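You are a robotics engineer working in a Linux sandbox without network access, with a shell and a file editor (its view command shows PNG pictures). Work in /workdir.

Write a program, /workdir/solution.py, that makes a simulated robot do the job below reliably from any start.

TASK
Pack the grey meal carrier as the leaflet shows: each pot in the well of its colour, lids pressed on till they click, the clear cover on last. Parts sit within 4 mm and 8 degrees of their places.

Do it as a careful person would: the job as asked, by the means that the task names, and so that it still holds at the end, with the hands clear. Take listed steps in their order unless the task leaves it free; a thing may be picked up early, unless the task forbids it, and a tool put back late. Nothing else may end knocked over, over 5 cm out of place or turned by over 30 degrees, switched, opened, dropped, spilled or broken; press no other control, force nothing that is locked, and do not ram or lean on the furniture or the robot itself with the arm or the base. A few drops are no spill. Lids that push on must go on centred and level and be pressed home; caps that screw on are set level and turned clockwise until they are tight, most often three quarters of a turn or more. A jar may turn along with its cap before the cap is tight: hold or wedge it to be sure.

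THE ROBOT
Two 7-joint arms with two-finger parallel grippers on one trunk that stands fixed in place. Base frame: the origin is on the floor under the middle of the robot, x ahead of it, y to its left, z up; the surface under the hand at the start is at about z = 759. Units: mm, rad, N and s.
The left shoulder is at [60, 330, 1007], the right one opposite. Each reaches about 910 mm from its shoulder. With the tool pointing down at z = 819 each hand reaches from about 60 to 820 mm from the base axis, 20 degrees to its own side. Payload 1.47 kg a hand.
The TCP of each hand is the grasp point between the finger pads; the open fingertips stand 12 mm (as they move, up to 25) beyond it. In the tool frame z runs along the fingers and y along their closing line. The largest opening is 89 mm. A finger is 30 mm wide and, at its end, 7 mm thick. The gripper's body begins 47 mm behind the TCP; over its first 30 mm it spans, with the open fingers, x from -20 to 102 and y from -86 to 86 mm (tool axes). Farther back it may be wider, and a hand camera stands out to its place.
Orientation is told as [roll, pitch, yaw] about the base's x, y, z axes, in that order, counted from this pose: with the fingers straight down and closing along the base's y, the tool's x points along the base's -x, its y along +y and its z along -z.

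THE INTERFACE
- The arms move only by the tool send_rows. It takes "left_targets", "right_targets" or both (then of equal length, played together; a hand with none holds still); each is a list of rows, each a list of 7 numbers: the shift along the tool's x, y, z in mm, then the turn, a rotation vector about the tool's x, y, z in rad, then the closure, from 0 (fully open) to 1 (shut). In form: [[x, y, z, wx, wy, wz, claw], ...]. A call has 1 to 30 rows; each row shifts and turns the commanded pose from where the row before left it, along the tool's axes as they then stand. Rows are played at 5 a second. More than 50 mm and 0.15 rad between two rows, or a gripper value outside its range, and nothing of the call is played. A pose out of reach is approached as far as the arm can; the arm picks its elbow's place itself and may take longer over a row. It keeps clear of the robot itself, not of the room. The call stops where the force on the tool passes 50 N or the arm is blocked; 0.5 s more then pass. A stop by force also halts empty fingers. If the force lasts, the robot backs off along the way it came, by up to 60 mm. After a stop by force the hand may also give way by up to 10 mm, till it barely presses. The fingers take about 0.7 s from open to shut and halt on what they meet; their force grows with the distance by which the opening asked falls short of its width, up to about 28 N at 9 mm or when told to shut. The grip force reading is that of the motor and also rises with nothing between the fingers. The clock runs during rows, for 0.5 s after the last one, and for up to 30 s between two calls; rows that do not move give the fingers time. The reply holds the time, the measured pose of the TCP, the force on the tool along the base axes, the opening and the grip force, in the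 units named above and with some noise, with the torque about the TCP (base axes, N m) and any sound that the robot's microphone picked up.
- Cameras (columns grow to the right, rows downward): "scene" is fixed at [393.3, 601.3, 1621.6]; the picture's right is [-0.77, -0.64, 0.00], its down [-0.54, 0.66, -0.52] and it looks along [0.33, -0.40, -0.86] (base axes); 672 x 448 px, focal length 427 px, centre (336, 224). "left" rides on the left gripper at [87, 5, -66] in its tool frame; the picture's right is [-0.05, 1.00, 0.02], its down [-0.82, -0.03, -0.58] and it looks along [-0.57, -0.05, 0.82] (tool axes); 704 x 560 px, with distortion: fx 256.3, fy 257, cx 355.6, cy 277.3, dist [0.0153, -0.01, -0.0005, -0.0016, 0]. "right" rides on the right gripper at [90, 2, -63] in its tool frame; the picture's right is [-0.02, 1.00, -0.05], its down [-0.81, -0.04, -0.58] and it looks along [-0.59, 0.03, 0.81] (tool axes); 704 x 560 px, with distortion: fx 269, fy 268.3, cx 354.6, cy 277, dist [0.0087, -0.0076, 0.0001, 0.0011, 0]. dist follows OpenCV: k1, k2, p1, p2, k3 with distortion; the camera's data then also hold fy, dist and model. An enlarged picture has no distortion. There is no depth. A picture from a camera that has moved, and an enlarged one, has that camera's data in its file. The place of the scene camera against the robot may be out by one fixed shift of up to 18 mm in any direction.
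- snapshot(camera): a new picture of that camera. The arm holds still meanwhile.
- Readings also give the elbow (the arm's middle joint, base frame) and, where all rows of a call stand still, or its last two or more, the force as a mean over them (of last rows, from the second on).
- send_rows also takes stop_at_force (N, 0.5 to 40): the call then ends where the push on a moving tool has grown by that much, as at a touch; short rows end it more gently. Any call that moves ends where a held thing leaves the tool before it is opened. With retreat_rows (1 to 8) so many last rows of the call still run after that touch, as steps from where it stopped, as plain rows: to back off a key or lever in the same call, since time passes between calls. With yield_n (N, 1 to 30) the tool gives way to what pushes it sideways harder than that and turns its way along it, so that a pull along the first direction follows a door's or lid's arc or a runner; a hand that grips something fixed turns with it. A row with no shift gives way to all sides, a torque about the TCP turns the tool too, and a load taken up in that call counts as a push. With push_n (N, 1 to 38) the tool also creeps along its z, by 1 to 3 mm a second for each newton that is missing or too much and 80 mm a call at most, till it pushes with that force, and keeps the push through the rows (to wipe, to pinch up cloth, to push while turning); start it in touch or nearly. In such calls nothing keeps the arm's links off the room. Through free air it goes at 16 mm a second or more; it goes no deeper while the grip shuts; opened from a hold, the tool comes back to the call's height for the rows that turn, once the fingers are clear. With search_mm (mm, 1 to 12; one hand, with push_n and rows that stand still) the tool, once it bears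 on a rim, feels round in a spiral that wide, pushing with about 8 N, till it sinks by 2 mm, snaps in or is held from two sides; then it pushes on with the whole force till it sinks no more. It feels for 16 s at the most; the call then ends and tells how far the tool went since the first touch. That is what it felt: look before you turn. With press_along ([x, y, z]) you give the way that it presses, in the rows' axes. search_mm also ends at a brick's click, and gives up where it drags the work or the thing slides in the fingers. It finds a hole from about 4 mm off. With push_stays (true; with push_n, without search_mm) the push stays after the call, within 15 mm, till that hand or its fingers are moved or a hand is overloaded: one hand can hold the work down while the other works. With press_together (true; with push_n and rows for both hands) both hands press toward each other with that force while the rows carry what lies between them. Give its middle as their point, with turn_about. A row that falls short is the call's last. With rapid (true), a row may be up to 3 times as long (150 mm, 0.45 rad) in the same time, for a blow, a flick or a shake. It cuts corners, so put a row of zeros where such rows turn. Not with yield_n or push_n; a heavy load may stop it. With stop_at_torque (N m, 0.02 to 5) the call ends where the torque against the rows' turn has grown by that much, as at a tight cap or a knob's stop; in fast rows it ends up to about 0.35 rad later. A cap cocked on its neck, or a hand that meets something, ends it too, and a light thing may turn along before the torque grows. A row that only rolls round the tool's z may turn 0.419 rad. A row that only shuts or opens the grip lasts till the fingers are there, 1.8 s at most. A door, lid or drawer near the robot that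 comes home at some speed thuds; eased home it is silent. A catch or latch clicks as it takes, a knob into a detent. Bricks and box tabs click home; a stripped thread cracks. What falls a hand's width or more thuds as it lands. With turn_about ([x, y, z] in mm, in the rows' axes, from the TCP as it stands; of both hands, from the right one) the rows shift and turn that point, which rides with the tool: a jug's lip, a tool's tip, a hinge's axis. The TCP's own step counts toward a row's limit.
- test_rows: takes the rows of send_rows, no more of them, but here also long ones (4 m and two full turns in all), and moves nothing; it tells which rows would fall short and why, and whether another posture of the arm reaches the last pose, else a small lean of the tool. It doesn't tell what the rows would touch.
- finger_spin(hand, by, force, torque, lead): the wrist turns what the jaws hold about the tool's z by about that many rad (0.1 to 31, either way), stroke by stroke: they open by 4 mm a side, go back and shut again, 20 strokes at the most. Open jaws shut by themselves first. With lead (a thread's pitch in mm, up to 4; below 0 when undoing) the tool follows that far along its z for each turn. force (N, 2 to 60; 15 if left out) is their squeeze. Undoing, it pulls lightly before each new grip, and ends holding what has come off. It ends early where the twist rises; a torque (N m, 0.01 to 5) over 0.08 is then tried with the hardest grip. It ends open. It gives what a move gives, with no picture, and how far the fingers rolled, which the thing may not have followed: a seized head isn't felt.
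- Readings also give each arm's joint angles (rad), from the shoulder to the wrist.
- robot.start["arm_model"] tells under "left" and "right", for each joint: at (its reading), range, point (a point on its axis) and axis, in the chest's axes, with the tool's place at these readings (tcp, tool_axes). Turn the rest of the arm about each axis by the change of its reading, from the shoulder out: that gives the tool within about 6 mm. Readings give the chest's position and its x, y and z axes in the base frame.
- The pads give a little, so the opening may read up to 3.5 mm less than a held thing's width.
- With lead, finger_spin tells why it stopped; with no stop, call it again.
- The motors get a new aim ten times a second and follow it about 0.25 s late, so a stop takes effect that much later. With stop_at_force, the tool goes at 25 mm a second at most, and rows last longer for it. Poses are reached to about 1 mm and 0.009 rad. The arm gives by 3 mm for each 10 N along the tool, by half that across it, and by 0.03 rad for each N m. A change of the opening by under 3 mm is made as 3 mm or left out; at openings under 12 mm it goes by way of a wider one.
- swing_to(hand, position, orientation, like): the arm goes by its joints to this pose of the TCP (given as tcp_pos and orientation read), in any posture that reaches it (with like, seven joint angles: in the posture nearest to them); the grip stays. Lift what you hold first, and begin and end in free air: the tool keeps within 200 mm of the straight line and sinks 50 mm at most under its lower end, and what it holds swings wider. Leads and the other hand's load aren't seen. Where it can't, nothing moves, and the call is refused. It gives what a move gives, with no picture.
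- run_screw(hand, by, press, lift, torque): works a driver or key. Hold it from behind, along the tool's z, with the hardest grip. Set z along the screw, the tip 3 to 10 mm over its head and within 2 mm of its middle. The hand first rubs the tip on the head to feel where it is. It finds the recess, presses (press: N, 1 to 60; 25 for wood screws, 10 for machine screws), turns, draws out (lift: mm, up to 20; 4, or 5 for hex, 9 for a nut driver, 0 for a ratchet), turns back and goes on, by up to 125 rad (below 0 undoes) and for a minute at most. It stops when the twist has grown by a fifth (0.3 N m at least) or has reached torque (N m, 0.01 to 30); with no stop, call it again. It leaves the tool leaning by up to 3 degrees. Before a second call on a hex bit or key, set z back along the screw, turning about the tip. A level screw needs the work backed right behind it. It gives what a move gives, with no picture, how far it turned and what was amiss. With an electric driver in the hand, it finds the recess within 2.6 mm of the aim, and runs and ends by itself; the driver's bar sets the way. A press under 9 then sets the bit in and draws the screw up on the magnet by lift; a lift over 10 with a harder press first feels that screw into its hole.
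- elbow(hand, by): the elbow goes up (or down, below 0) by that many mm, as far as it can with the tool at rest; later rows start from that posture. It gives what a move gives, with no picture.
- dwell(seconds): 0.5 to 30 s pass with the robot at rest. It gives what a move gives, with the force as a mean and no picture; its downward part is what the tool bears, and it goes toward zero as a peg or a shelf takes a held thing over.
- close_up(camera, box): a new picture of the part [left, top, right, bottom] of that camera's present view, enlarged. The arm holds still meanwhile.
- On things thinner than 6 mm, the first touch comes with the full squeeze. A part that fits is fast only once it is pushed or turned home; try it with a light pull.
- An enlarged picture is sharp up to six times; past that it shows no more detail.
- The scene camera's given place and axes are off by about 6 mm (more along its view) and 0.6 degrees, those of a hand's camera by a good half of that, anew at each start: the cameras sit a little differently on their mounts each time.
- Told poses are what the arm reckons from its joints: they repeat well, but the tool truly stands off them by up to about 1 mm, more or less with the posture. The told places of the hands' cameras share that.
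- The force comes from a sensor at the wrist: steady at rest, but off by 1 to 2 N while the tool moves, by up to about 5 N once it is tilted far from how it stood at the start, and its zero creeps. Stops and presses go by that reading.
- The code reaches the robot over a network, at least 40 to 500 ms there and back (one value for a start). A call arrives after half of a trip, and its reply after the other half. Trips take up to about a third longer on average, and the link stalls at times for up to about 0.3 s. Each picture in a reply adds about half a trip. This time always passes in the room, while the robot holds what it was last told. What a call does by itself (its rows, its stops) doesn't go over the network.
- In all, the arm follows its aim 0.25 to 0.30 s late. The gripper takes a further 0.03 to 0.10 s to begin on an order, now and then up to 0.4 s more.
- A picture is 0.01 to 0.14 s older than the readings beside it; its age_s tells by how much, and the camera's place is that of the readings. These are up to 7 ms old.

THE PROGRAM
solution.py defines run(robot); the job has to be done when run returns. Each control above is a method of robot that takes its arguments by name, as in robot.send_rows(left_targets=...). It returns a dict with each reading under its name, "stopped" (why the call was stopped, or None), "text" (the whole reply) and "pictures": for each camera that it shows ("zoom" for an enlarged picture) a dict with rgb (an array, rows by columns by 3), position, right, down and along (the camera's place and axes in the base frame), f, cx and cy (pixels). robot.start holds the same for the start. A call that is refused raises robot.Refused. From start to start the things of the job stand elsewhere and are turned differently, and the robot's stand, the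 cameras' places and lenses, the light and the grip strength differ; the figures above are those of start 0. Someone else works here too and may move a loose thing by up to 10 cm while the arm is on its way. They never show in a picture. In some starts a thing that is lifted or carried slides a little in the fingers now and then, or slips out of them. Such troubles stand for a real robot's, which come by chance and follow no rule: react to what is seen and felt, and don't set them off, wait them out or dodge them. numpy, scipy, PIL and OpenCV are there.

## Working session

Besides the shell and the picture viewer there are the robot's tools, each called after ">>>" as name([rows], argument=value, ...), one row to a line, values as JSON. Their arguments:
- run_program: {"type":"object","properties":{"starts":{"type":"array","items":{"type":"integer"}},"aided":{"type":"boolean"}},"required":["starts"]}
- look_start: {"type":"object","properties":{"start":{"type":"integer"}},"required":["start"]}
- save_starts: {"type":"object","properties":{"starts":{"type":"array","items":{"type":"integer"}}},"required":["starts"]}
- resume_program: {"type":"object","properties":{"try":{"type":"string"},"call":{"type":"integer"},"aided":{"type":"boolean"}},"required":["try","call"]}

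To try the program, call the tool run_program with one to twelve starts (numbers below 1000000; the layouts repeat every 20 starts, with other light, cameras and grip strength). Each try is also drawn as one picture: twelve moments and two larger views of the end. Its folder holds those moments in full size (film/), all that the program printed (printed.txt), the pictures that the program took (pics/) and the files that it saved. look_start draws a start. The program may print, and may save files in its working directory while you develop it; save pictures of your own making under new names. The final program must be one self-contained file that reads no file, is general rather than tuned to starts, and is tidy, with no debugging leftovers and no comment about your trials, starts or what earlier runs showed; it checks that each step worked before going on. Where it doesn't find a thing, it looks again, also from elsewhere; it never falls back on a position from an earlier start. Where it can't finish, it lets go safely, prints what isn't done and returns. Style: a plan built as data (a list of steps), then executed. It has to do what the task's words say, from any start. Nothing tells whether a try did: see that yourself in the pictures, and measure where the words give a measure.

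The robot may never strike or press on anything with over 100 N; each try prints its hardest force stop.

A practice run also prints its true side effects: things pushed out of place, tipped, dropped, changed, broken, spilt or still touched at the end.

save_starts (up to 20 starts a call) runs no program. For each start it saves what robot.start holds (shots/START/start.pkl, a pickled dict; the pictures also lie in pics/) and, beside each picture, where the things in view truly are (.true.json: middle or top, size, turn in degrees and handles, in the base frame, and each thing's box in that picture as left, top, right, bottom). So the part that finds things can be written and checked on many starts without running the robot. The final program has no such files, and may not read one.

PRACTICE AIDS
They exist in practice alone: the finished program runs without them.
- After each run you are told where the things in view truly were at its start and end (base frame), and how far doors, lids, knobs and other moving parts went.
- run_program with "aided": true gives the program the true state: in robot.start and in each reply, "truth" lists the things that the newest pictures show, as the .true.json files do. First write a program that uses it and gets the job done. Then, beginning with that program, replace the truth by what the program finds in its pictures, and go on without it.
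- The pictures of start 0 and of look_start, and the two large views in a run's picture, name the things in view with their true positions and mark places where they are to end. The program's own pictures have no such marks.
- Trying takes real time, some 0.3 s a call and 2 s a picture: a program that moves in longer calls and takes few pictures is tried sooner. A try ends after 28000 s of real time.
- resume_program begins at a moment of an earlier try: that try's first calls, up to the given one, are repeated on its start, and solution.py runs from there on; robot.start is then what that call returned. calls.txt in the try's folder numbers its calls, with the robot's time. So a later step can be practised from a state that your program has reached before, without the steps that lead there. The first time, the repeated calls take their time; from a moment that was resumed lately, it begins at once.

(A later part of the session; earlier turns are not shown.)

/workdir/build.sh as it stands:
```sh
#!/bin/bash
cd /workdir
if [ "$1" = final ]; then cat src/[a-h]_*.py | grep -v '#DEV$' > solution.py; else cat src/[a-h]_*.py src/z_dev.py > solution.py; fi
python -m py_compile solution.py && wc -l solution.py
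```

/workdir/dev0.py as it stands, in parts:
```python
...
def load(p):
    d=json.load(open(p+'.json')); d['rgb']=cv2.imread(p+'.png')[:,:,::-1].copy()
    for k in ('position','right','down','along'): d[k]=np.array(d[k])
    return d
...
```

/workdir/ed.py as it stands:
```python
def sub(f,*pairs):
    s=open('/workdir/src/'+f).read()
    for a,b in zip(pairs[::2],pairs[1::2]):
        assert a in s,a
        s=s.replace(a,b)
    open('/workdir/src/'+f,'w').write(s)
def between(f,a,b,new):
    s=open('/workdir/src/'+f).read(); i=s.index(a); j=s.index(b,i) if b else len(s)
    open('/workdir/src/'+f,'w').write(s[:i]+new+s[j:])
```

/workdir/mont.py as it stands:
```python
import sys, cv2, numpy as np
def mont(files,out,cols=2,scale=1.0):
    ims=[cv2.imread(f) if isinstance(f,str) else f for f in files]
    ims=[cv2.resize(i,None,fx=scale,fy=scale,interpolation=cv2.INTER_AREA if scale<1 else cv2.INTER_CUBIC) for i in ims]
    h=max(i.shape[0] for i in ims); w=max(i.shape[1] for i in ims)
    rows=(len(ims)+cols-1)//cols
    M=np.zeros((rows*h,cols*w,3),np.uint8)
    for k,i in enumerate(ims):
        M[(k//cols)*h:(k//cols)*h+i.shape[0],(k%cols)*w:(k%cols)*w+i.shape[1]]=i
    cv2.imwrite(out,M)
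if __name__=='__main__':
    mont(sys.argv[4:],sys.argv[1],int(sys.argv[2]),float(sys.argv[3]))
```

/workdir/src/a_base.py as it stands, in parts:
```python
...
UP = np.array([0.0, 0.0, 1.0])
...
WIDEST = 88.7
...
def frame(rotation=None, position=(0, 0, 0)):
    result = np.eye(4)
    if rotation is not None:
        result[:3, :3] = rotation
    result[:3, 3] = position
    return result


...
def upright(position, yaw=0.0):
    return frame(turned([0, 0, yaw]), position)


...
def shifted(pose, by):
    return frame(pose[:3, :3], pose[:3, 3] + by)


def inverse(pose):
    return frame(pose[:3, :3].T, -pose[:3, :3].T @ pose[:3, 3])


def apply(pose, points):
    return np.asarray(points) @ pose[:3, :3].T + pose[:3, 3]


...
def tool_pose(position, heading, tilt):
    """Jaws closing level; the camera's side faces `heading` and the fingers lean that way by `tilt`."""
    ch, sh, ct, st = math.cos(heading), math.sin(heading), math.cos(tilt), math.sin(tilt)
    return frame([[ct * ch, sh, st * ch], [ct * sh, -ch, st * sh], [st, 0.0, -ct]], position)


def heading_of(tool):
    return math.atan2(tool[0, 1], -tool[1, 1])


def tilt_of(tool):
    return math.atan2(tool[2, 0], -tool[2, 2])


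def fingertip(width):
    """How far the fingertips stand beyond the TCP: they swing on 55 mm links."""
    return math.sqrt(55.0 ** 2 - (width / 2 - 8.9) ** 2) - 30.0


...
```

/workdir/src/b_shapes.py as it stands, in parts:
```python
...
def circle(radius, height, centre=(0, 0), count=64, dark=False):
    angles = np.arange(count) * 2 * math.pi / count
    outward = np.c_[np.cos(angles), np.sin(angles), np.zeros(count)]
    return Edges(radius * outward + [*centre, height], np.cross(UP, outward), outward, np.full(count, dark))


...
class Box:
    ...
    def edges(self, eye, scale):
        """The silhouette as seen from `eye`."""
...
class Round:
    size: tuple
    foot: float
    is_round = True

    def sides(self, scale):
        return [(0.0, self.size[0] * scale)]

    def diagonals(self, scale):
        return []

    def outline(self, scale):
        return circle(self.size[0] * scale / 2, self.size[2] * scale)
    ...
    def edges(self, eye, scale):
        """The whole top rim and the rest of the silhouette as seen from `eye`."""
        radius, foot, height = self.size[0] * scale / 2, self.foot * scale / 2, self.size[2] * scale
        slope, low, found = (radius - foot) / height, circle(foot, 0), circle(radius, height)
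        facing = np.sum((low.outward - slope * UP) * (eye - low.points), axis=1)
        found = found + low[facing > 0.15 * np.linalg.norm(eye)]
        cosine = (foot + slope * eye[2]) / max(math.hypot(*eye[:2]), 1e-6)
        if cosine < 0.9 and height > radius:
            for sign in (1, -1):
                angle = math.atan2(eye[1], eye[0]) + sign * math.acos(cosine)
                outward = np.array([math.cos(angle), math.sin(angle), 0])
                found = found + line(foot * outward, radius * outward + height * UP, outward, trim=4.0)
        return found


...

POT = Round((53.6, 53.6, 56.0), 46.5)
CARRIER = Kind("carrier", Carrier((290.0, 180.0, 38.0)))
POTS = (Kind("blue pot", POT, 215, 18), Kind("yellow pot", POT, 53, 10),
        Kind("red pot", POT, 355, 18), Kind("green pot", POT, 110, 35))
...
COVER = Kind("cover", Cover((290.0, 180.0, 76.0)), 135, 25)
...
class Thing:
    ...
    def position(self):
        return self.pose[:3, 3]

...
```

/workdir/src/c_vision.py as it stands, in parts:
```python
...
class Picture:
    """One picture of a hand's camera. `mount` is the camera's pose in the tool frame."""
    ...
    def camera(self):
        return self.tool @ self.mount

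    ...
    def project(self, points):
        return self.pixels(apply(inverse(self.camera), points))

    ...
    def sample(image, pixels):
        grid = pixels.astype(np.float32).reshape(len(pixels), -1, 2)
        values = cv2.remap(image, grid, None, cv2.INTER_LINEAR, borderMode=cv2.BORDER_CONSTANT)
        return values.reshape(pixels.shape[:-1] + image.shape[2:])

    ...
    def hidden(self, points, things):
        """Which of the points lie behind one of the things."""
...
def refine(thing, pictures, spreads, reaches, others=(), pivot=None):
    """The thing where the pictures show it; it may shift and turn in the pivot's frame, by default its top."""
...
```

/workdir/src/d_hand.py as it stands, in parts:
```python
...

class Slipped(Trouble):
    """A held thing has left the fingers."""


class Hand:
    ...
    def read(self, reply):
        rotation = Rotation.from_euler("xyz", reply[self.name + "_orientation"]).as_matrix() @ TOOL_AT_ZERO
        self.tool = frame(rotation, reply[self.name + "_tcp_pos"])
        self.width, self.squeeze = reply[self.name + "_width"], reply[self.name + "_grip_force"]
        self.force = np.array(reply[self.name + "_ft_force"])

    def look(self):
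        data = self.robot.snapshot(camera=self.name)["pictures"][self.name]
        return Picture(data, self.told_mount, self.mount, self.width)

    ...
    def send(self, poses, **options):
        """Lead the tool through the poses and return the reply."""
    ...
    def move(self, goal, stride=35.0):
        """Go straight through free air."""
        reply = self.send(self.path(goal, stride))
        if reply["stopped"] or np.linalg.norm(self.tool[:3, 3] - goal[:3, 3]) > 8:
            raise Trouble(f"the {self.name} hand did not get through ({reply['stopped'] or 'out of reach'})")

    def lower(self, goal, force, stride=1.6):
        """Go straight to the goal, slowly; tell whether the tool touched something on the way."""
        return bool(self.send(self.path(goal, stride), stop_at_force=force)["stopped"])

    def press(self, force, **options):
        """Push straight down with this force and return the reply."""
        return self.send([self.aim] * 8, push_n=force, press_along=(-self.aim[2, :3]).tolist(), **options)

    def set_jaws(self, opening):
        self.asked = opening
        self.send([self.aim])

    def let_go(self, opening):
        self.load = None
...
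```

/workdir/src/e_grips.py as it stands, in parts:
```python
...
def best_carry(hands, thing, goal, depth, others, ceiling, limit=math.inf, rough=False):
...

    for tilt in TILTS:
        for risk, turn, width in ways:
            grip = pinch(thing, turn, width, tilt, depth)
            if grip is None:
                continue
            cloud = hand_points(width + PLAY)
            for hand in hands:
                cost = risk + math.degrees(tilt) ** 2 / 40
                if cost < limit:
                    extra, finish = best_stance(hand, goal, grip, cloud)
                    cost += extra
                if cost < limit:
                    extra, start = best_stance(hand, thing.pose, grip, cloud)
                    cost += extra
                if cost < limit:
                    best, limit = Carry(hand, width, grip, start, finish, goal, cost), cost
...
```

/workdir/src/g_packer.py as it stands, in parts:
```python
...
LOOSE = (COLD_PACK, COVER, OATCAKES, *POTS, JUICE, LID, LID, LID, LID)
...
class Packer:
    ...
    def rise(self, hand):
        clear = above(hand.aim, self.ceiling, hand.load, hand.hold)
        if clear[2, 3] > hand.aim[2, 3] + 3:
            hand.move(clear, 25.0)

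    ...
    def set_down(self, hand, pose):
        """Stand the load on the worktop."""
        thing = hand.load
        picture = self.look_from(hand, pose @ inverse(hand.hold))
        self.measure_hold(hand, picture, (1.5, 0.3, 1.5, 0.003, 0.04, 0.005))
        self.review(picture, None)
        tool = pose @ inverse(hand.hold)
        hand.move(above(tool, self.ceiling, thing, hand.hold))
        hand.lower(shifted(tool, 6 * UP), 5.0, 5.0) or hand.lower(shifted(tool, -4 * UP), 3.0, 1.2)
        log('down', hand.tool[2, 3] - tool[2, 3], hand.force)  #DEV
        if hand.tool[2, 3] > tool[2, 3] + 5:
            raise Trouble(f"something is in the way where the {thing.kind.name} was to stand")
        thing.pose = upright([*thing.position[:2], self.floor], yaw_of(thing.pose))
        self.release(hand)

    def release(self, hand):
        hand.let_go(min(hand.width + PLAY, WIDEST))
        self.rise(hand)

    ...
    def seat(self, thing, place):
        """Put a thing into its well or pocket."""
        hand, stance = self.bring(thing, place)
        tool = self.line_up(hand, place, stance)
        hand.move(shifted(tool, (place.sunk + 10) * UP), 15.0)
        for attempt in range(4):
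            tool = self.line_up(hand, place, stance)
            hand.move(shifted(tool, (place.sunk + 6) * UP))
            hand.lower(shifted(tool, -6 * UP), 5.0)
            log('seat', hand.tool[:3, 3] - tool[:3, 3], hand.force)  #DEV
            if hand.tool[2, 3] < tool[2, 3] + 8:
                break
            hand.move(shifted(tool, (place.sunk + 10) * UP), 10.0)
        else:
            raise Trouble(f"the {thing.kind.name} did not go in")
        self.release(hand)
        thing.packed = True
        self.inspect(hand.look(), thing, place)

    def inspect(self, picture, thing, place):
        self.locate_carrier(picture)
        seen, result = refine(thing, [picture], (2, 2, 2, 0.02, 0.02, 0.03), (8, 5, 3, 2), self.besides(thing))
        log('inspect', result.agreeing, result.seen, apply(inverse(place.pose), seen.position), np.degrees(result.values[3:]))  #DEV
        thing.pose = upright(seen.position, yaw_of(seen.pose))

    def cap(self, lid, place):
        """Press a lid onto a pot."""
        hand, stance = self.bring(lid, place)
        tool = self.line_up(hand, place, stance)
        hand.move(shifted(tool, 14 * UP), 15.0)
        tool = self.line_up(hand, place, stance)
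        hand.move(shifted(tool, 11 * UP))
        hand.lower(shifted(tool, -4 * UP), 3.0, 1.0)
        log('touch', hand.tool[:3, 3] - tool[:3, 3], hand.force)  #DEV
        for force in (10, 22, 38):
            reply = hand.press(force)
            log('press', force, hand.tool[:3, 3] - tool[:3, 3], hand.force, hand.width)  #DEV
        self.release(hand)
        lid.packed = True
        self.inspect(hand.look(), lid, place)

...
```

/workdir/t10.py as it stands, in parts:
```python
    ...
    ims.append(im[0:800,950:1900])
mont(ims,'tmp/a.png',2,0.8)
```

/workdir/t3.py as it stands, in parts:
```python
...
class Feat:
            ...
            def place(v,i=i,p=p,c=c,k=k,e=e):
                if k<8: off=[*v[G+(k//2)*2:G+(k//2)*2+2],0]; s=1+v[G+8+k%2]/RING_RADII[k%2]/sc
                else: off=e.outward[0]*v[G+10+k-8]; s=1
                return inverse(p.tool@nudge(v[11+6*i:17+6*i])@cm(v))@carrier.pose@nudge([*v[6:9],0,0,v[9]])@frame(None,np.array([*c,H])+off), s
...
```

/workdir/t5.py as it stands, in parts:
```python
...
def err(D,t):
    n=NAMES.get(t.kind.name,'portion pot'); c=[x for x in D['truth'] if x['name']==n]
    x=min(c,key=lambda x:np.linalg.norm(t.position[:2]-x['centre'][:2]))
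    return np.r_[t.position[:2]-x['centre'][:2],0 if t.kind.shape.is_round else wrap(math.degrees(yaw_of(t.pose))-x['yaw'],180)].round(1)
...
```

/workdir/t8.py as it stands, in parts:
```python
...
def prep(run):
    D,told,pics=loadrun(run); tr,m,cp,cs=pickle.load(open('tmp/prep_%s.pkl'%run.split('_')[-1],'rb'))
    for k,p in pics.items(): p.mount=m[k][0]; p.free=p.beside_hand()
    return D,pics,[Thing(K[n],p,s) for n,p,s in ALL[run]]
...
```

```bash
cd /workdir && cat > dv.py <<'E'
import pickle, glob, json, sys, time, types
exec(''.join(open(f).read() for f in sorted(glob.glob('/workdir/src/[a-h]_*.py'))))
from mont import mont
from dev0 import load
np.set_printoptions(suppress=True,linewidth=200,precision=2)
def log(*a): print(*a)
KINDS={k.name:k for k in (CARRIER,*LOOSE)}
def shots(run): return {s['n']:s for s in pickle.load(open(f'/workdir/runs/{run}/shots.pkl','rb'))}
def shot(run,n,S=None):
    s=(S or shots(run))[n]
    p=Picture(load(f'/workdir/runs/{run}/pics/{n:03d}_{s["hand"]}'),s['told'],s['mount'],s['width'])
    T=[Thing(KINDS[a],b,c,d) for a,b,c,d,e in s['things']]
    held=[t for t,x in zip(T,s['things']) if x[4]]
    if held: held[0].pose=p.tool@s['hold']
    return p,T,(held[0] if held else None)
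def draw(p,things=(),k=1):
    im=cv2.resize(np.clip(p.rgb,0,255).astype(np.uint8)[:,:,::-1],None,fx=k,fy=k,interpolation=cv2.INTER_CUBIC)
    for t in things:
        e=t.kind.shape.edges(apply(inverse(t.pose),p.camera[:3,3]),t.scale); P=apply(t.pose,e.points)
        ok=(p.sample(p.free,p.project(P))>2)&~p.hidden(P,[o for o in things if o is not t and o.kind is not COVER])
        for q in p.project(P[ok]): cv2.circle(im,tuple(np.round((q+.5)*k-.5).astype(int)),1 if k>1.4 else 0,(255,0,255),-1)
    return im
def crop(im,c,w,h):
    M=np.float32([[1,0,w/2-c[0]],[0,1,h/2-c[1]]]); return cv2.warpAffine(im,M,(w,h))
if __name__=='__main__':
    run=sys.argv[1]; k=float(sys.argv[2]); w,h=map(int,sys.argv[3].split('x')); ims=[]
    for n in sys.argv[4:]:
        p,T,held=shot(run,int(n)); ims.append(crop(draw(p,T,k),np.array([352,280])*k,w,h))
    mont(ims,'tmp/a.png',min(len(ims),max(1,1600//w)),1)
E
export OMP_NUM_THREADS=1; python dv.py 009_start0 2.5 520x520 41 46 57 111 128 30
```

```text
Traceback (most recent call last):
  File "/workdir/dv.py", line 28, in <module>
    p,T,held=shot(run,int(n)); ims.append(crop(draw(p,T,k),np.array([352,280])*k,w,h))
             ~~~~^^^^^^^^^^^^
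  File "/workdir/dv.py", line 11, in shot
    p=Picture(load(f'/workdir/runs/{run}/pics/{n:03d}_{s["hand"]}'),s['told'],s['mount'],s['width'])
              ~~~~^^^^^^^^^^^^^^^^^^^^^^^^^^^^^^^^^^^^^^^^^^^^^^^^^
  File "/workdir/dev0.py", line 3, in load
    d=json.load(open(p+'.json')); d['rgb']=cv2.imread(p+'.png')[:,:,::-1].copy()
                ~~~~^^^^^^^^^^^
FileNotFoundError: [Errno 2] No such file or directory: '/workdir/runs/009_start0/pics/041_left.json'
```

View /workdir/tmp/a.png

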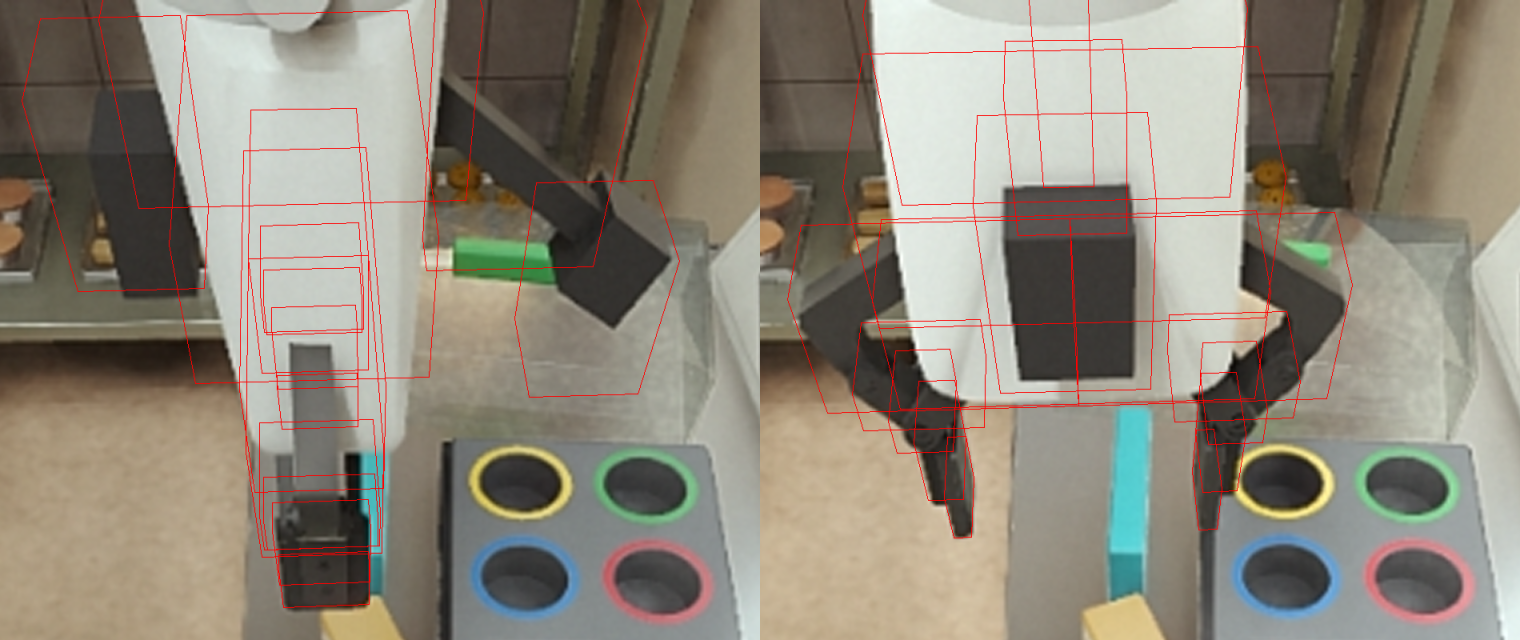

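```bash
cd /workdir && ls runs/009_start0/pics | grep -v json | tr '\n' ' '; ls runs/009_start0; du -sh runs; df -h . | tail -1; sed -n 38,46p runs/009_start0/calls.txt | cut -c1-150
```

```text
000_left.png 000_right.png 000_scene.png 004_left.png 006_left.png 009_left.png 011_left.png 014_left.png 018_right.png 020_right.png 022_right.png 026_left.png 031_left.png 035_left.png 037_left.png 044_left.png 046_left.png 051_left.png 055_left.png 058_left.png 064_left.png 067_left.png 072_left.png 076_left.png 078_left.png 084_left.png 088_right.png 093_right.png 096_right.png 106_left.png 111_left.png 114_left.png 116_left.png 122_left.png 126_right.png 130_right.png 134_right.png 136_right.png 142_right.png 145_left.png 150_left.png 153_left.png 156_left.png calls.txt
film
film.png
log.txt
pics
printed.txt
shots.pkl
solution.py
430M	runs
/dev/vda        252G  2.0G   80G   3% /
38 79.8 s send_rows
39 83.7 s send_rows
40 84.7 s send_rows
41 84.8 s snapshot
42 86.4 s send_rows
43 89.0 s send_rows
44 89.1 s snapshot
45 90.5 s send_rows
46 90.6 s snapshot
```

```bash
cd /workdir && python - <<'E'
s=open('dv.py').read()
s=s.replace('''    s=(S or shots(run))[n]
    p=Picture(load(f'/workdir/runs/{run}/pics/{n:03d}_{s["hand"]}'),''','''    S=S or shots(run); s=S[n]
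    files=[f for f in sorted(glob.glob(f'/workdir/runs/{run}/pics/*.png')) if '/000_' not in f]
    p=Picture(load(files[sorted(S).index(n)][:-4]),''')
open('dv.py','w').write(s)
E
export OMP_NUM_THREADS=1; python dv.py 009_start0 2.5 520x520 41 46 57 111 128 30
```

```text
(no output)
```

View /workdir/tmp/a.png

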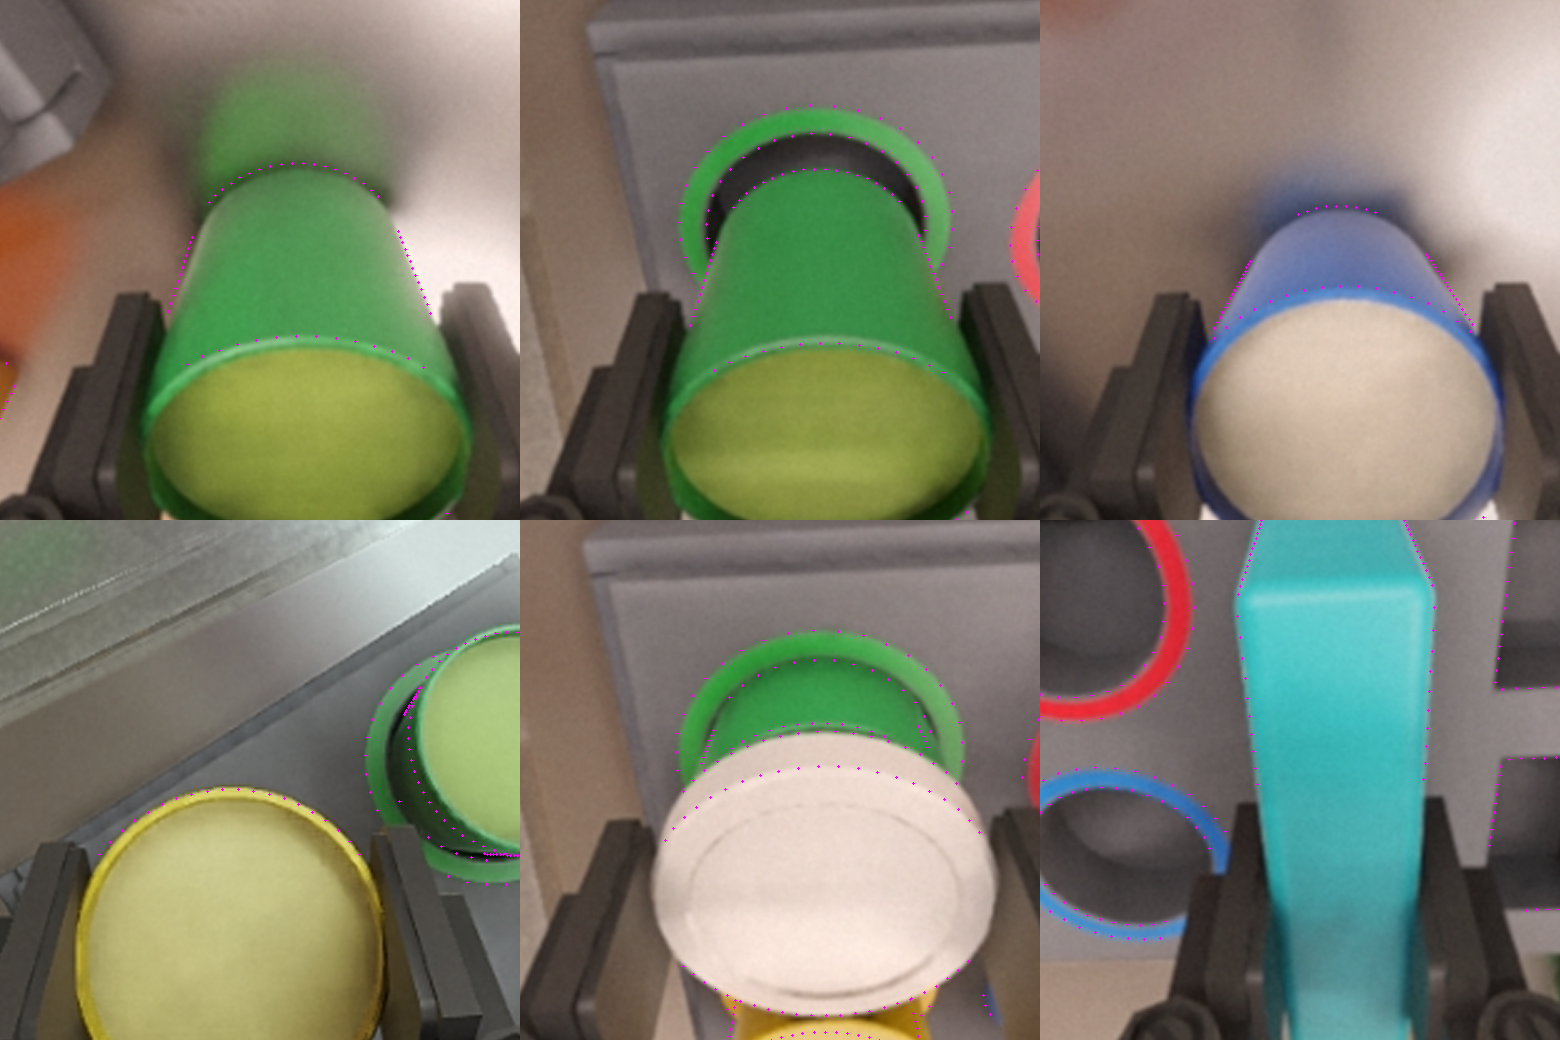

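```bash
cd /workdir && export OMP_NUM_THREADS=1 && python - <<'E'
from ed import *
sub('b_shapes.py','''    foot: float
    is_round''','''    foot: float
    wall: float = 0.0
    is_round''',
'''        """The whole top rim and the rest of the silhouette as seen from `eye`."""''','''        """The silhouette as seen from `eye`, and the near part of the rim: of an open pot, its inner edge."""''',
'''        slope, low, found = (radius - foot) / height, circle(foot, 0), circle(radius, height)
        facing = np.sum((low.outward - slope * UP) * (eye - low.points), axis=1)
        found = found + low[facing > 0.15 * np.linalg.norm(eye)]
''','''        slope, low, rim = (radius - foot) / height, circle(foot, 0), circle(radius, height)
        facing = np.sum((low.outward - slope * UP) * (eye - low.points), axis=1) / np.linalg.norm(eye)
        near = replace(circle(radius - self.wall * scale, height), outward=-rim.outward) if self.wall else rim
        found = rim[facing < 0.03] + near[facing >= 0.03] + low[facing > 0.15]
''',"56.0), 46.5)","56.0), 46.5, 1.8)")
E
sed -i 's/HANDLE/COVER/g' t8.py t5.py; cat > t9.py <<'E'
from t8 import *
R={}
for run in RUNS[:6]:
    D,pics,T=prep(run); P=list(pics.values()); T=[t for t in T if t.kind is not COVER]
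    for t in T:
        oth=[o for o in T if o is not t]
        if t.kind in POTS:
          for par in ((53.6,46.5,1.2,56),(53.6,46.5,1.8,56),(53.6,46.5,2.4,56),(53,46.5,1.5,56),(53,45.5,1.5,56),(53,47.5,1.5,56),(52.5,46.5,1.2,56),(53,46.5,1.5,55)):
            k=replace(t.kind,shape=Round((par[0],par[0],par[3]),par[1],par[2]))
            t2,r=refine(replace(t,kind=k),[p for p in P if apply(inverse(p.camera),t.position)[2]>50],[2,2,2,0,0,0],(4,3,2),oth)
            R.setdefault(par,[]).append([t2.position[2]-T[0].position[2],r.agreeing,*np.abs(err(D,replace(t2,kind=t.kind)))[:2]])
for k,v in R.items(): print(k,np.mean(v,0).round(2),np.std(v,0).round(1))
E
python t9.py; cat > t14.py <<'E'
from dv import *
run='009_start0'
for par in ((53.6,46.5,1.2),(53.6,46.5,1.8),(53,46.5,1.5),(53,45.5,1.5),(53,47.5,1.5),(52.5,46.5,1.2),(52.5,45.5,1.5)):
    out=[]
    for n in (41,57,74,89,106):
        p,T,_=shot(run,n); _,_,h=shot(run,n)
        k=replace(h.kind,shape=Round((par[0],par[0],56),par[1],par[2]))
        t,r=refine(replace(h,kind=k),[p],(3,1,3,0,0,0),(8,5,3,2,2),pivot=upright(p.tool[:3,3],heading_of(p.tool)))
        out.append('%.2f %.1f %.1f |'%(r.agreeing,r.values[0],t.position[2]-T[0].position[2]))
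    print(par,*out)
E
python t14.py
```

```text
(53.6, 46.5, 1.2, 56) [-0.09  0.81  0.51  0.42] [1.3 0.1 0.3 0.3]
(53.6, 46.5, 1.8, 56) [-0.34  0.8   0.49  0.43] [1.4 0.1 0.3 0.3]
(53.6, 46.5, 2.4, 56) [-0.47  0.78  0.54  0.45] [1.5 0.1 0.4 0.2]
(53, 46.5, 1.5, 56) [0.05 0.78 0.52 0.49] [1.4 0.1 0.3 0.3]
(53, 45.5, 1.5, 56) [0.07 0.78 0.62 0.52] [1.4 0.1 0.5 0.4]
(53, 47.5, 1.5, 56) [-0.02  0.76  0.49  0.46] [1.4 0.1 0.3 0.2]
(52.5, 46.5, 1.2, 56) [0.38 0.76 0.59 0.52] [1.4 0.1 0.4 0.4]
(53, 46.5, 1.5, 55) [1.02 0.79 0.57 0.47] [1.3 0.1 0.4 0.4]
(53.6, 46.5, 1.2) 0.94 -2.5 -1.9 | 0.99 -1.5 -1.1 | 0.87 -0.4 -0.9 | 0.96 -2.9 -2.2 | 0.95 0.6 -1.4 |
(53.6, 46.5, 1.8) 0.96 -2.3 -1.9 | 1.00 -1.1 -0.9 | 0.94 -0.3 -0.9 | 0.90 -2.9 -2.2 | 0.95 0.6 -1.4 |
(53, 46.5, 1.5) 0.96 -2.1 -1.6 | 1.00 -0.8 -0.4 | 0.93 -0.0 -0.1 | 0.89 -2.8 -1.9 | 0.95 0.7 -0.2 |
(53, 45.5, 1.5) 0.95 -1.5 -1.2 | 0.99 -0.4 0.1 | 0.90 0.2 0.3 | 0.89 -1.9 -1.3 | 0.95 0.7 -0.2 |
(53, 47.5, 1.5) 0.83 -3.0 -2.1 | 0.89 -1.1 -0.7 | 0.90 -0.1 -0.3 | 0.83 -3.7 -2.4 | 0.95 0.7 -0.2 |
(52.5, 46.5, 1.2) 0.96 -2.0 -1.4 | 1.00 -0.7 0.1 | 0.93 0.1 0.5 | 0.86 -2.7 -1.6 | 0.95 0.8 0.9 |
(52.5, 45.5, 1.5) 0.96 -1.1 -0.9 | 1.00 -0.0 0.7 | 0.92 0.5 1.0 | 0.89 -1.6 -1.0 | 0.95 0.8 0.9 |
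```

```bash
cd /workdir && python - <<'E'
from ed import *
sub('b_shapes.py',"Round((53.6, 53.6, 56.0), 46.5, 1.8)","Round((53.2, 53.2, 56.0), 46.0, 1.5)")
between('d_hand.py','    def press(','    def set_jaws','''    def press(self, force, **options):
        """Push straight down with this force and ease off again; tell whether something clicked."""
        replies = [self.send([self.aim] * 8, push_n=force, press_along=(-self.aim[2, :3]).tolist(), **options)]
        log('   pressed', force, self.tool[:3, 3], self.force, self.width)  #DEV
        replies.append(self.send([shifted(self.aim, GIVE * max(self.force[2], 0) * UP)]))
        log('   eased', self.tool[:3, 3], self.force, self.width)  #DEV
        return any(word in reply["text"] for reply in replies for word in ("snap", "click"))

''')
sub('d_hand.py','class Slipped','GIVE = 0.3  # mm that an arm gives for each newton\n\n\nclass Slipped')
between('g_packer.py','        hand.lower(shifted(tool, -4 * UP), 3.0, 1.0)','        lid.packed = True','''        hand.lower(shifted(tool, -4 * UP), 5.0, 1.0)
        log('touch', tool[:3, 3], hand.tool[:3, 3] - tool[:3, 3], hand.force)  #DEV
        clicked = hand.press(8) or hand.press(14) or hand.press(20)
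        self.release(hand)
        if not clicked:
            self.inspect(hand.look(), lid, place)
            tool = tool_pose(lid.position + lid.size * UP, heading_of(hand.aim), tilt_of(hand.aim))
            tool = tool @ frame(None, (0, 0, -fingertip(0)))
            hand.asked = 0.0
            hand.move(shifted(tool, 12 * UP), 15.0)
            hand.lower(shifted(tool, -8 * UP), 5.0)
            log('touch', tool[:3, 3], hand.tool[:3, 3] - tool[:3, 3], hand.force)  #DEV
            clicked = hand.press(24) or hand.press(30) or hand.press(38)
            self.rise(hand)
            hand.set_jaws(WIDEST)
''')
sub('g_packer.py',"(2, 2, 2, 0.02, 0.02, 0.03)","(1.5, 1.5, 0.5 if thing.kind in POTS else 2, 0.01, 0.01, 0.03)",
"        self.inspect(hand.look(), thing, place)\n\n    def inspect","        thing.pose = place.pose @ stance\n        self.inspect(hand.look(), thing, place)\n\n    def inspect",
"hand.lower(shifted(tool, -4 * UP), 3.0, 1.2)","hand.lower(shifted(tool, -4 * UP), 4.0, 1.2)")
sub('e_grips.py',"cost = risk + math.degrees(tilt) ** 2 / 40","cost = risk + math.degrees(tilt) ** 2 / 40 + (0 if rough else 3 * max(math.degrees(tilt) - 25, 0))")
E
./build.sh
```

```text
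1344 solution.py
```

>>> run_program(starts=[0,1,2,3], aided=true)

```text
start 0: the program ran to its end; ended at 280 s after 152 calls; force stops 0; side effects: none; picture: runs/010_start0/film.png
truly, at the start (base frame, mm): meal carrier middle [675.0, 195.0, 778.0], turned -95.0 degrees; portion pot middle [520.0, 53.0, 787.0], turned -73.0 degrees; portion pot middle [852.0, -131.0, 787.0], turned -115.0 degrees; portion pot middle [855.0, -14.0, 787.0], turned -73.0 degrees; portion pot middle [714.0, -42.0, 787.0], turned -102.0 degrees; cold pack middle [546.0, 278.0, 790.0], turned -5.0 degrees; apple juice brick middle [537.0, 156.0, 792.0], turned 19.0 degrees; oatcake packet middle [711.0, -140.0, 785.0], turned -134.0 degrees; carrier cover middle [654.0, 478.0, 796.0], turned -10.0 degrees; portion lid middle [551.0, -64.0, 764.0], turned -103.0 degrees; portion lid middle [519.0, -152.0, 764.0], turned -74.0 degrees; portion lid middle [662.0, 6.0, 764.0], turned -93.0 degrees; portion lid middle [621.0, -141.0, 764.0], turned -97.0 degrees
truly, at the end (base frame, mm): meal carrier middle [675.0, 195.0, 778.0], turned -95.0 degrees; portion pot middle [725.0, 289.0, 798.0], turned -51.0 degrees; portion pot middle [716.0, 210.0, 798.0], turned -105.0 degrees; portion pot middle [645.0, 295.0, 798.0], turned 27.0 degrees; portion pot middle [637.0, 217.0, 798.0], turned -138.0 degrees; cold pack middle [671.0, 149.0, 801.0], turned 85.0 degrees; apple juice brick middle [537.0, 156.0, 792.0], turned 19.0 degrees; oatcake packet middle [711.0, -140.0, 785.0], turned -134.0 degrees; carrier cover middle [654.0, 478.0, 796.0], turned -10.0 degrees; portion lid middle [551.0, -64.0, 764.0], turned -103.0 degrees; portion lid middle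 [725.0, 289.0, 825.0], turned -37.0 degrees; portion lid middle [662.0, 6.0, 764.0], turned -93.0 degrees; portion lid middle [621.0, -141.0, 764.0], turned -97.0 degrees; leaflet middle [933.0, 354.0, 891.0], turned -88.0 degrees
EXC  "solution.py", line 1005, in rise
    hand.move(clear, 25.0)
    ~~~~~~~~~^^^^^^^^^^^^^
  File "solution.py", line 770, in move
    raise Trouble(f"the {self.name} hand did not get through ({reply['stopped'] or 'out of reach'})")
<run_path>.Trouble: the left hand did not get through (out of reach)

start 1: the program ran to its end; ended at 253 s after 122 calls; force stops 0; side effects: none; picture: runs/010_start1/film.png
truly, at the start (base frame, mm): meal carrier middle [713.0, 114.0, 776.0], turned -96.0 degrees; portion pot middle [526.0, 12.0, 785.0], turned -91.0 degrees; portion pot middle [534.0, 86.0, 785.0], turned -107.0 degrees; portion pot middle [694.0, -148.0, 785.0], turned -91.0 degrees; portion pot middle [692.0, -256.0, 785.0], turned -94.0 degrees; cold pack middle [585.0, 197.0, 788.0], turned 3.0 degrees; apple juice brick middle [913.0, -164.0, 790.0], turned 58.0 degrees; oatcake packet middle [863.0, -104.0, 783.0], turned -137.0 degrees; carrier cover middle [699.0, 380.0, 795.0], turned -10.0 degrees; portion lid middle [573.0, -74.0, 762.0], turned -65.0 degrees; portion lid middle [547.0, -229.0, 762.0], turned -119.0 degrees; portion lid middle [664.0, -83.0, 762.0], turned -76.0 degrees; portion lid middle [625.0, -208.0, 762.0], turned -110.0 degrees
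truly, at the end (base frame, mm): meal carrier middle [713.0, 114.0, 776.0], turned -96.0 degrees; portion pot middle [763.0, 206.0, 797.0], turned -40.0 degrees; portion pot middle [755.0, 127.0, 797.0], turned -142.0 degrees; portion pot middle [684.0, 217.0, 797.0], turned -116.0 degrees; portion pot middle [676.0, 137.0, 797.0], turned -40.0 degrees; cold pack middle [709.0, 67.0, 800.0], turned 84.0 degrees; apple juice brick middle [913.0, -164.0, 790.0], turned 58.0 degrees; oatcake packet middle [863.0, -104.0, 783.0], turned -137.0 degrees; carrier cover middle [699.0, 380.0, 795.0], turned -10.0 degrees; portion lid middle [573.0, -74.0, 762.0], turned -65.0 degrees; portion lid middle [764.0, 206.0, 824.0], turned -108.0 degrees; portion lid middle [664.0, -83.0, 762.0], turned -76.0 degrees; portion lid middle [625.0, -208.0, 762.0], turned -110.0 degrees; leaflet middle [958.0, 214.0, 890.0], turned -102.0 degrees
EXC  "solution.py", line 1005, in rise
    hand.move(clear, 25.0)
    ~~~~~~~~~^^^^^^^^^^^^^
  File "solution.py", line 770, in move
    raise Trouble(f"the {self.name} hand did not get through ({reply['stopped'] or 'out of reach'})")
<run_path>.Trouble: the left hand did not get through (out of reach)

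start 2: the program ran to its end; ended at 150 s after 74 calls; force stops 0; side effects: none; picture: runs/010_start2/film.png
truly, at the start (base frame, mm): meal carrier middle [700.0, 137.0, 773.0], turned -82.0 degrees; portion pot middle [521.0, 18.0, 782.0], turned -93.0 degrees; portion pot middle [881.0, -143.0, 782.0], turned -116.0 degrees; portion pot middle [849.0, -213.0, 782.0], turned -81.0 degrees; portion pot middle [711.0, -85.0, 782.0], turned -60.0 degrees; cold pack middle [554.0, 227.0, 785.0], turned 12.0 degrees; apple juice brick middle [565.0, 107.0, 787.0], turned 19.0 degrees; oatcake packet middle [717.0, -231.0, 780.0], turned -109.0 degrees; carrier cover middle [719.0, 405.0, 792.0], turned -6.0 degrees; portion lid middle [534.0, -58.0, 760.0], turned -108.0 degrees; portion lid middle [514.0, -212.0, 760.0], turned -74.0 degrees; portion lid middle [612.0, -68.0, 760.0], turned -121.0 degrees; portion lid middle [639.0, -192.0, 760.0], turned -65.0 degrees
truly, at the end (base frame, mm): meal carrier middle [700.0, 137.0, 773.0], turned -82.0 degrees; portion pot middle [726.0, 239.0, 794.0], turned -70.0 degrees; portion pot middle [881.0, -143.0, 782.0], turned -116.0 degrees; portion pot middle [792.0, -151.0, 782.0], turned -81.0 degrees; portion pot middle [658.0, 150.0, 794.0], turned -83.0 degrees; cold pack middle [707.0, 91.0, 797.0], turned 97.0 degrees; apple juice brick middle [565.0, 107.0, 787.0], turned 19.0 degrees; oatcake packet middle [717.0, -231.0, 780.0], turned -109.0 degrees; carrier cover middle [719.0, 405.0, 792.0], turned -6.0 degrees; portion lid middle [534.0, -58.0, 760.0], turned -108.0 degrees; portion lid middle [612.0, -68.0, 760.0], turned -121.0 degrees; portion lid middle [639.0,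 -192.0, 760.0], turned -65.0 degrees
EXC             ~~~~~~~~~~^^^^^^^^^^^^^^
  File "solution.py", line 1201, in bring
    if self.take(thing, carry):
       ~~~~~~~~~^^^^^^^^^^^^^^
  File "solution.py", line 1165, in take
    raise Trouble(f"the fingers missed the {thing.kind.name}")
<run_path>.Trouble: the fingers missed the yellow pot

start 3: the program ran to its end; ended at 323 s after 152 calls; force stops 0; side effects: none; picture: runs/010_start3/film.png
truly, at the start (base frame, mm): meal carrier middle [694.0, 196.0, 782.0], turned -91.0 degrees; portion pot middle [717.0, -51.0, 790.0], turned -92.0 degrees; portion pot middle [835.0, -141.0, 790.0], turned -117.0 degrees; portion pot middle [837.0, -49.0, 790.0], turned -104.0 degrees; portion pot middle [684.0, -146.0, 790.0], turned -104.0 degrees; cold pack middle [526.0, 262.0, 793.0], turned 28.0 degrees; apple juice brick middle [562.0, 138.0, 795.0], turned -16.0 degrees; oatcake packet middle [505.0, 56.0, 788.0], turned 14.0 degrees; carrier cover middle [658.0, 471.0, 800.0], turned -8.0 degrees; portion lid middle [553.0, -9.0, 768.0], turned -94.0 degrees; portion lid middle [526.0, -106.0, 768.0], turned -100.0 degrees; portion lid middle [634.0, -40.0, 768.0], turned -98.0 degrees; portion lid middle [622.0, -116.0, 768.0], turned -83.0 degrees
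truly, at the end (base frame, mm): meal carrier middle [694.0, 196.0, 782.0], turned -91.0 degrees; portion pot middle [734.0, 290.0, 802.0], turned -64.0 degrees; portion pot middle [733.0, 213.0, 802.0], turned -104.0 degrees; portion pot middle [657.0, 292.0, 802.0], turned -91.0 degrees; portion pot middle [657.0, 215.0, 802.0], turned -137.0 degrees; cold pack middle [692.0, 152.0, 805.0], turned 89.0 degrees; apple juice brick middle [562.0, 138.0, 795.0], turned -16.0 degrees; oatcake packet middle [505.0, 56.0, 788.0], turned 14.0 degrees; carrier cover middle [658.0, 471.0, 800.0], turned -8.0 degrees; portion lid middle [553.0, -9.0, 768.0], turned -94.0 degrees; portion lid middle [657.0, 215.0, 827.0], turned -102.0 degrees; portion lid middle [634.0, -40.0, 768.0], turned -98.0 degrees; portion lid middle [622.0, -116.0, 768.0], turned -83.0 degrees; leaflet middle [910.0, 350.0, 896.0], turned -89.0 degrees
EXC  "solution.py", line 1005, in rise
    hand.move(clear, 25.0)
    ~~~~~~~~~^^^^^^^^^^^^^
  File "solution.py", line 770, in move
    raise Trouble(f"the {self.name} hand did not get through ({reply['stopped'] or 'out of reach'})")
<run_path>.Trouble: the left hand did not get through (out of reach)
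```

```bash
cd /workdir && for i in 0 1 3; do echo "-- $i"; sed -n '/===== lid/,/Traceback/p' runs/010_start$i/log.txt | tail -n +9| cut -c1-300; tail -1 runs/010_start$i/log.txt; done; echo; sed -n '/===== yellow/,/Traceback/p' runs/010_start2/log.txt | cut -c1-300; grep -h '^seat' runs/010_start*/log.txt
```

```text
-- 0
#142 hold 1.00 62 [-0.1 -0.0 -0.2] [-0.0 0.2 0.0] [0.3 0.5]
carrier 0.74 109 [0.3 0.3 -0.0] 0.17
   #144 send_rows 267.90 ['stopped in row 16 (left hand): touch']
touch [723.2 288.3 841.3] [0.5 -0.3 1.1] [0.1 0.0 0.7]
   pressed 8 [724.0 288.1 842.2] [-2.0 -0.6 8.1] 59.20
   eased [724.1 288.0 842.3] [-0.4 -0.6 5.3] 59.20
   pressed 14 [725.3 287.8 841.9] [-3.7 0.4 14.0] 59.20
   eased [725.2 287.8 842.1] [-0.7 0.2 7.6] 59.20
   #149 send_rows 276.40 ['heard: snap']
   pressed 20 [726.7 288.3 838.6] [-4.3 0.7 18.7] 58.90
   eased [726.5 288.3 838.7] [-0.3 0.1 10.5] 58.90
Traceback (most recent call last):
real 322.28 cpu 21.99
-- 1
carrier 0.96 149 [0.0 -0.2 -0.5] 0.10
#112 hold 0.71 61 [2.4 0.1 0.6] [0.0 2.4 -0.0] [0.3 0.7]
   hold changed
carrier 0.87 117 [0.4 0.1 -0.2] 0.05
   #114 send_rows 239.30 ['stopped in row 15 (left hand): touch']
touch [762.5 206.6 842.4] [0.7 0.3 2.3] [0.6 0.2 0.5]
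   pressed 8 [764.8 206.4 844.1] [-0.5 0.5 8.2] 59.30
   eased [763.8 206.5 844.1] [1.1 0.1 4.9] 59.30
   pressed 14 [765.5 206.5 843.6] [-2.6 0.9 13.8] 59.30
   eased [765.3 206.4 843.7] [-0.3 0.0 9.1] 59.30
   pressed 20 [766.4 206.2 842.8] [-4.1 0.8 19.8] 59.30
   eased [766.2 206.2 843.0] [0.8 0.2 12.4] 59.30
Traceback (most recent call last):
real 295.14 cpu 20.22
-- 3
carrier 0.87 191 [0.3 -0.6 0.2] 0.18
#142 hold 0.84 63 [-0.8 0.0 -0.9] [0.0 0.3 -0.0] [0.6 0.7]
   hold changed
carrier 0.81 182 [0.2 -0.0 0.2] 0.05
   #144 send_rows 309.70 ['stopped in row 14 (left hand): touch']
touch [656.3 213.9 848.8] [0.3 0.3 0.9] [0.2 -0.1 0.6]
   pressed 8 [657.2 213.9 847.1] [-0.2 0.4 6.5] 56.60
   eased [656.8 214.3 846.6] [0.2 0.4 3.9] 56.60
   pressed 14 [657.8 214.0 844.4] [-3.9 1.9 13.9] 56.60
   eased [657.8 214.0 845.2] [-0.7 1.3 8.7] 56.60
   #149 send_rows 319.10 ['heard: snap']
   pressed 20 [657.6 214.2 843.5] [-9.1 2.2 20.5] 56.60
   eased [657.5 214.1 843.5] [-3.8 1.2 11.7] 56.60
Traceback (most recent call last):
real 370.20 cpu 22.44

===== yellow pot into its well
route yellow pot [('right', 30, 43)] [array([648., 229.])]
#70 review yellow pot 0.95 64 [0.2 0.0 0.0]
grip 52.90 44.00 0.10 [-0.1 -0.3 0.4]
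Traceback (most recent call last):
seat [0.5 -0.2 0.2] [0.4 0.0 -0.2]
seat [-1.0 -0.1 -1.1] [-0.2 0.2 0.0]
seat [0.5 -0.2 -0.3] [-0.1 -0.2 0.1]
seat [0.0 0.3 -0.8] [0.2 -0.5 0.5]
seat [0.5 0.2 1.1] [0.7 0.6 0.3]
seat [1.3 -0.4 0.2] [-0.4 0.1 0.4]
seat [1.2 -0.9 0.5] [-0.3 0.1 0.5]
seat [0.7 -0.2 -0.7] [-0.4 -0.1 -0.1]
seat [1.1 1.0 -0.1] [0.4 0.3 -0.2]
seat [0.6 0.4 0.2] [0.6 -0.5 -0.6]
seat [1.0 -0.6 0.3] [-0.1 0.0 0.2]
seat [-1.1 0.8 -0.8] [-0.1 -0.2 -1.2]
seat [0.2 0.3 -0.3] [1.4 0.3 -0.3]
seat [0.4 -0.2 -0.2] [0.7 -0.1 -0.1]
seat [0.7 1.0 0.3] [0.0 0.2 0.3]
seat [-0.3 -0.3 0.2] [0.3 0.0 0.8]
seat [0.2 0.3 -0.5] [0.1 -0.2 0.2]
seat [-0.7 0.5 -0.6] [0.4 -0.1 0.2]
```

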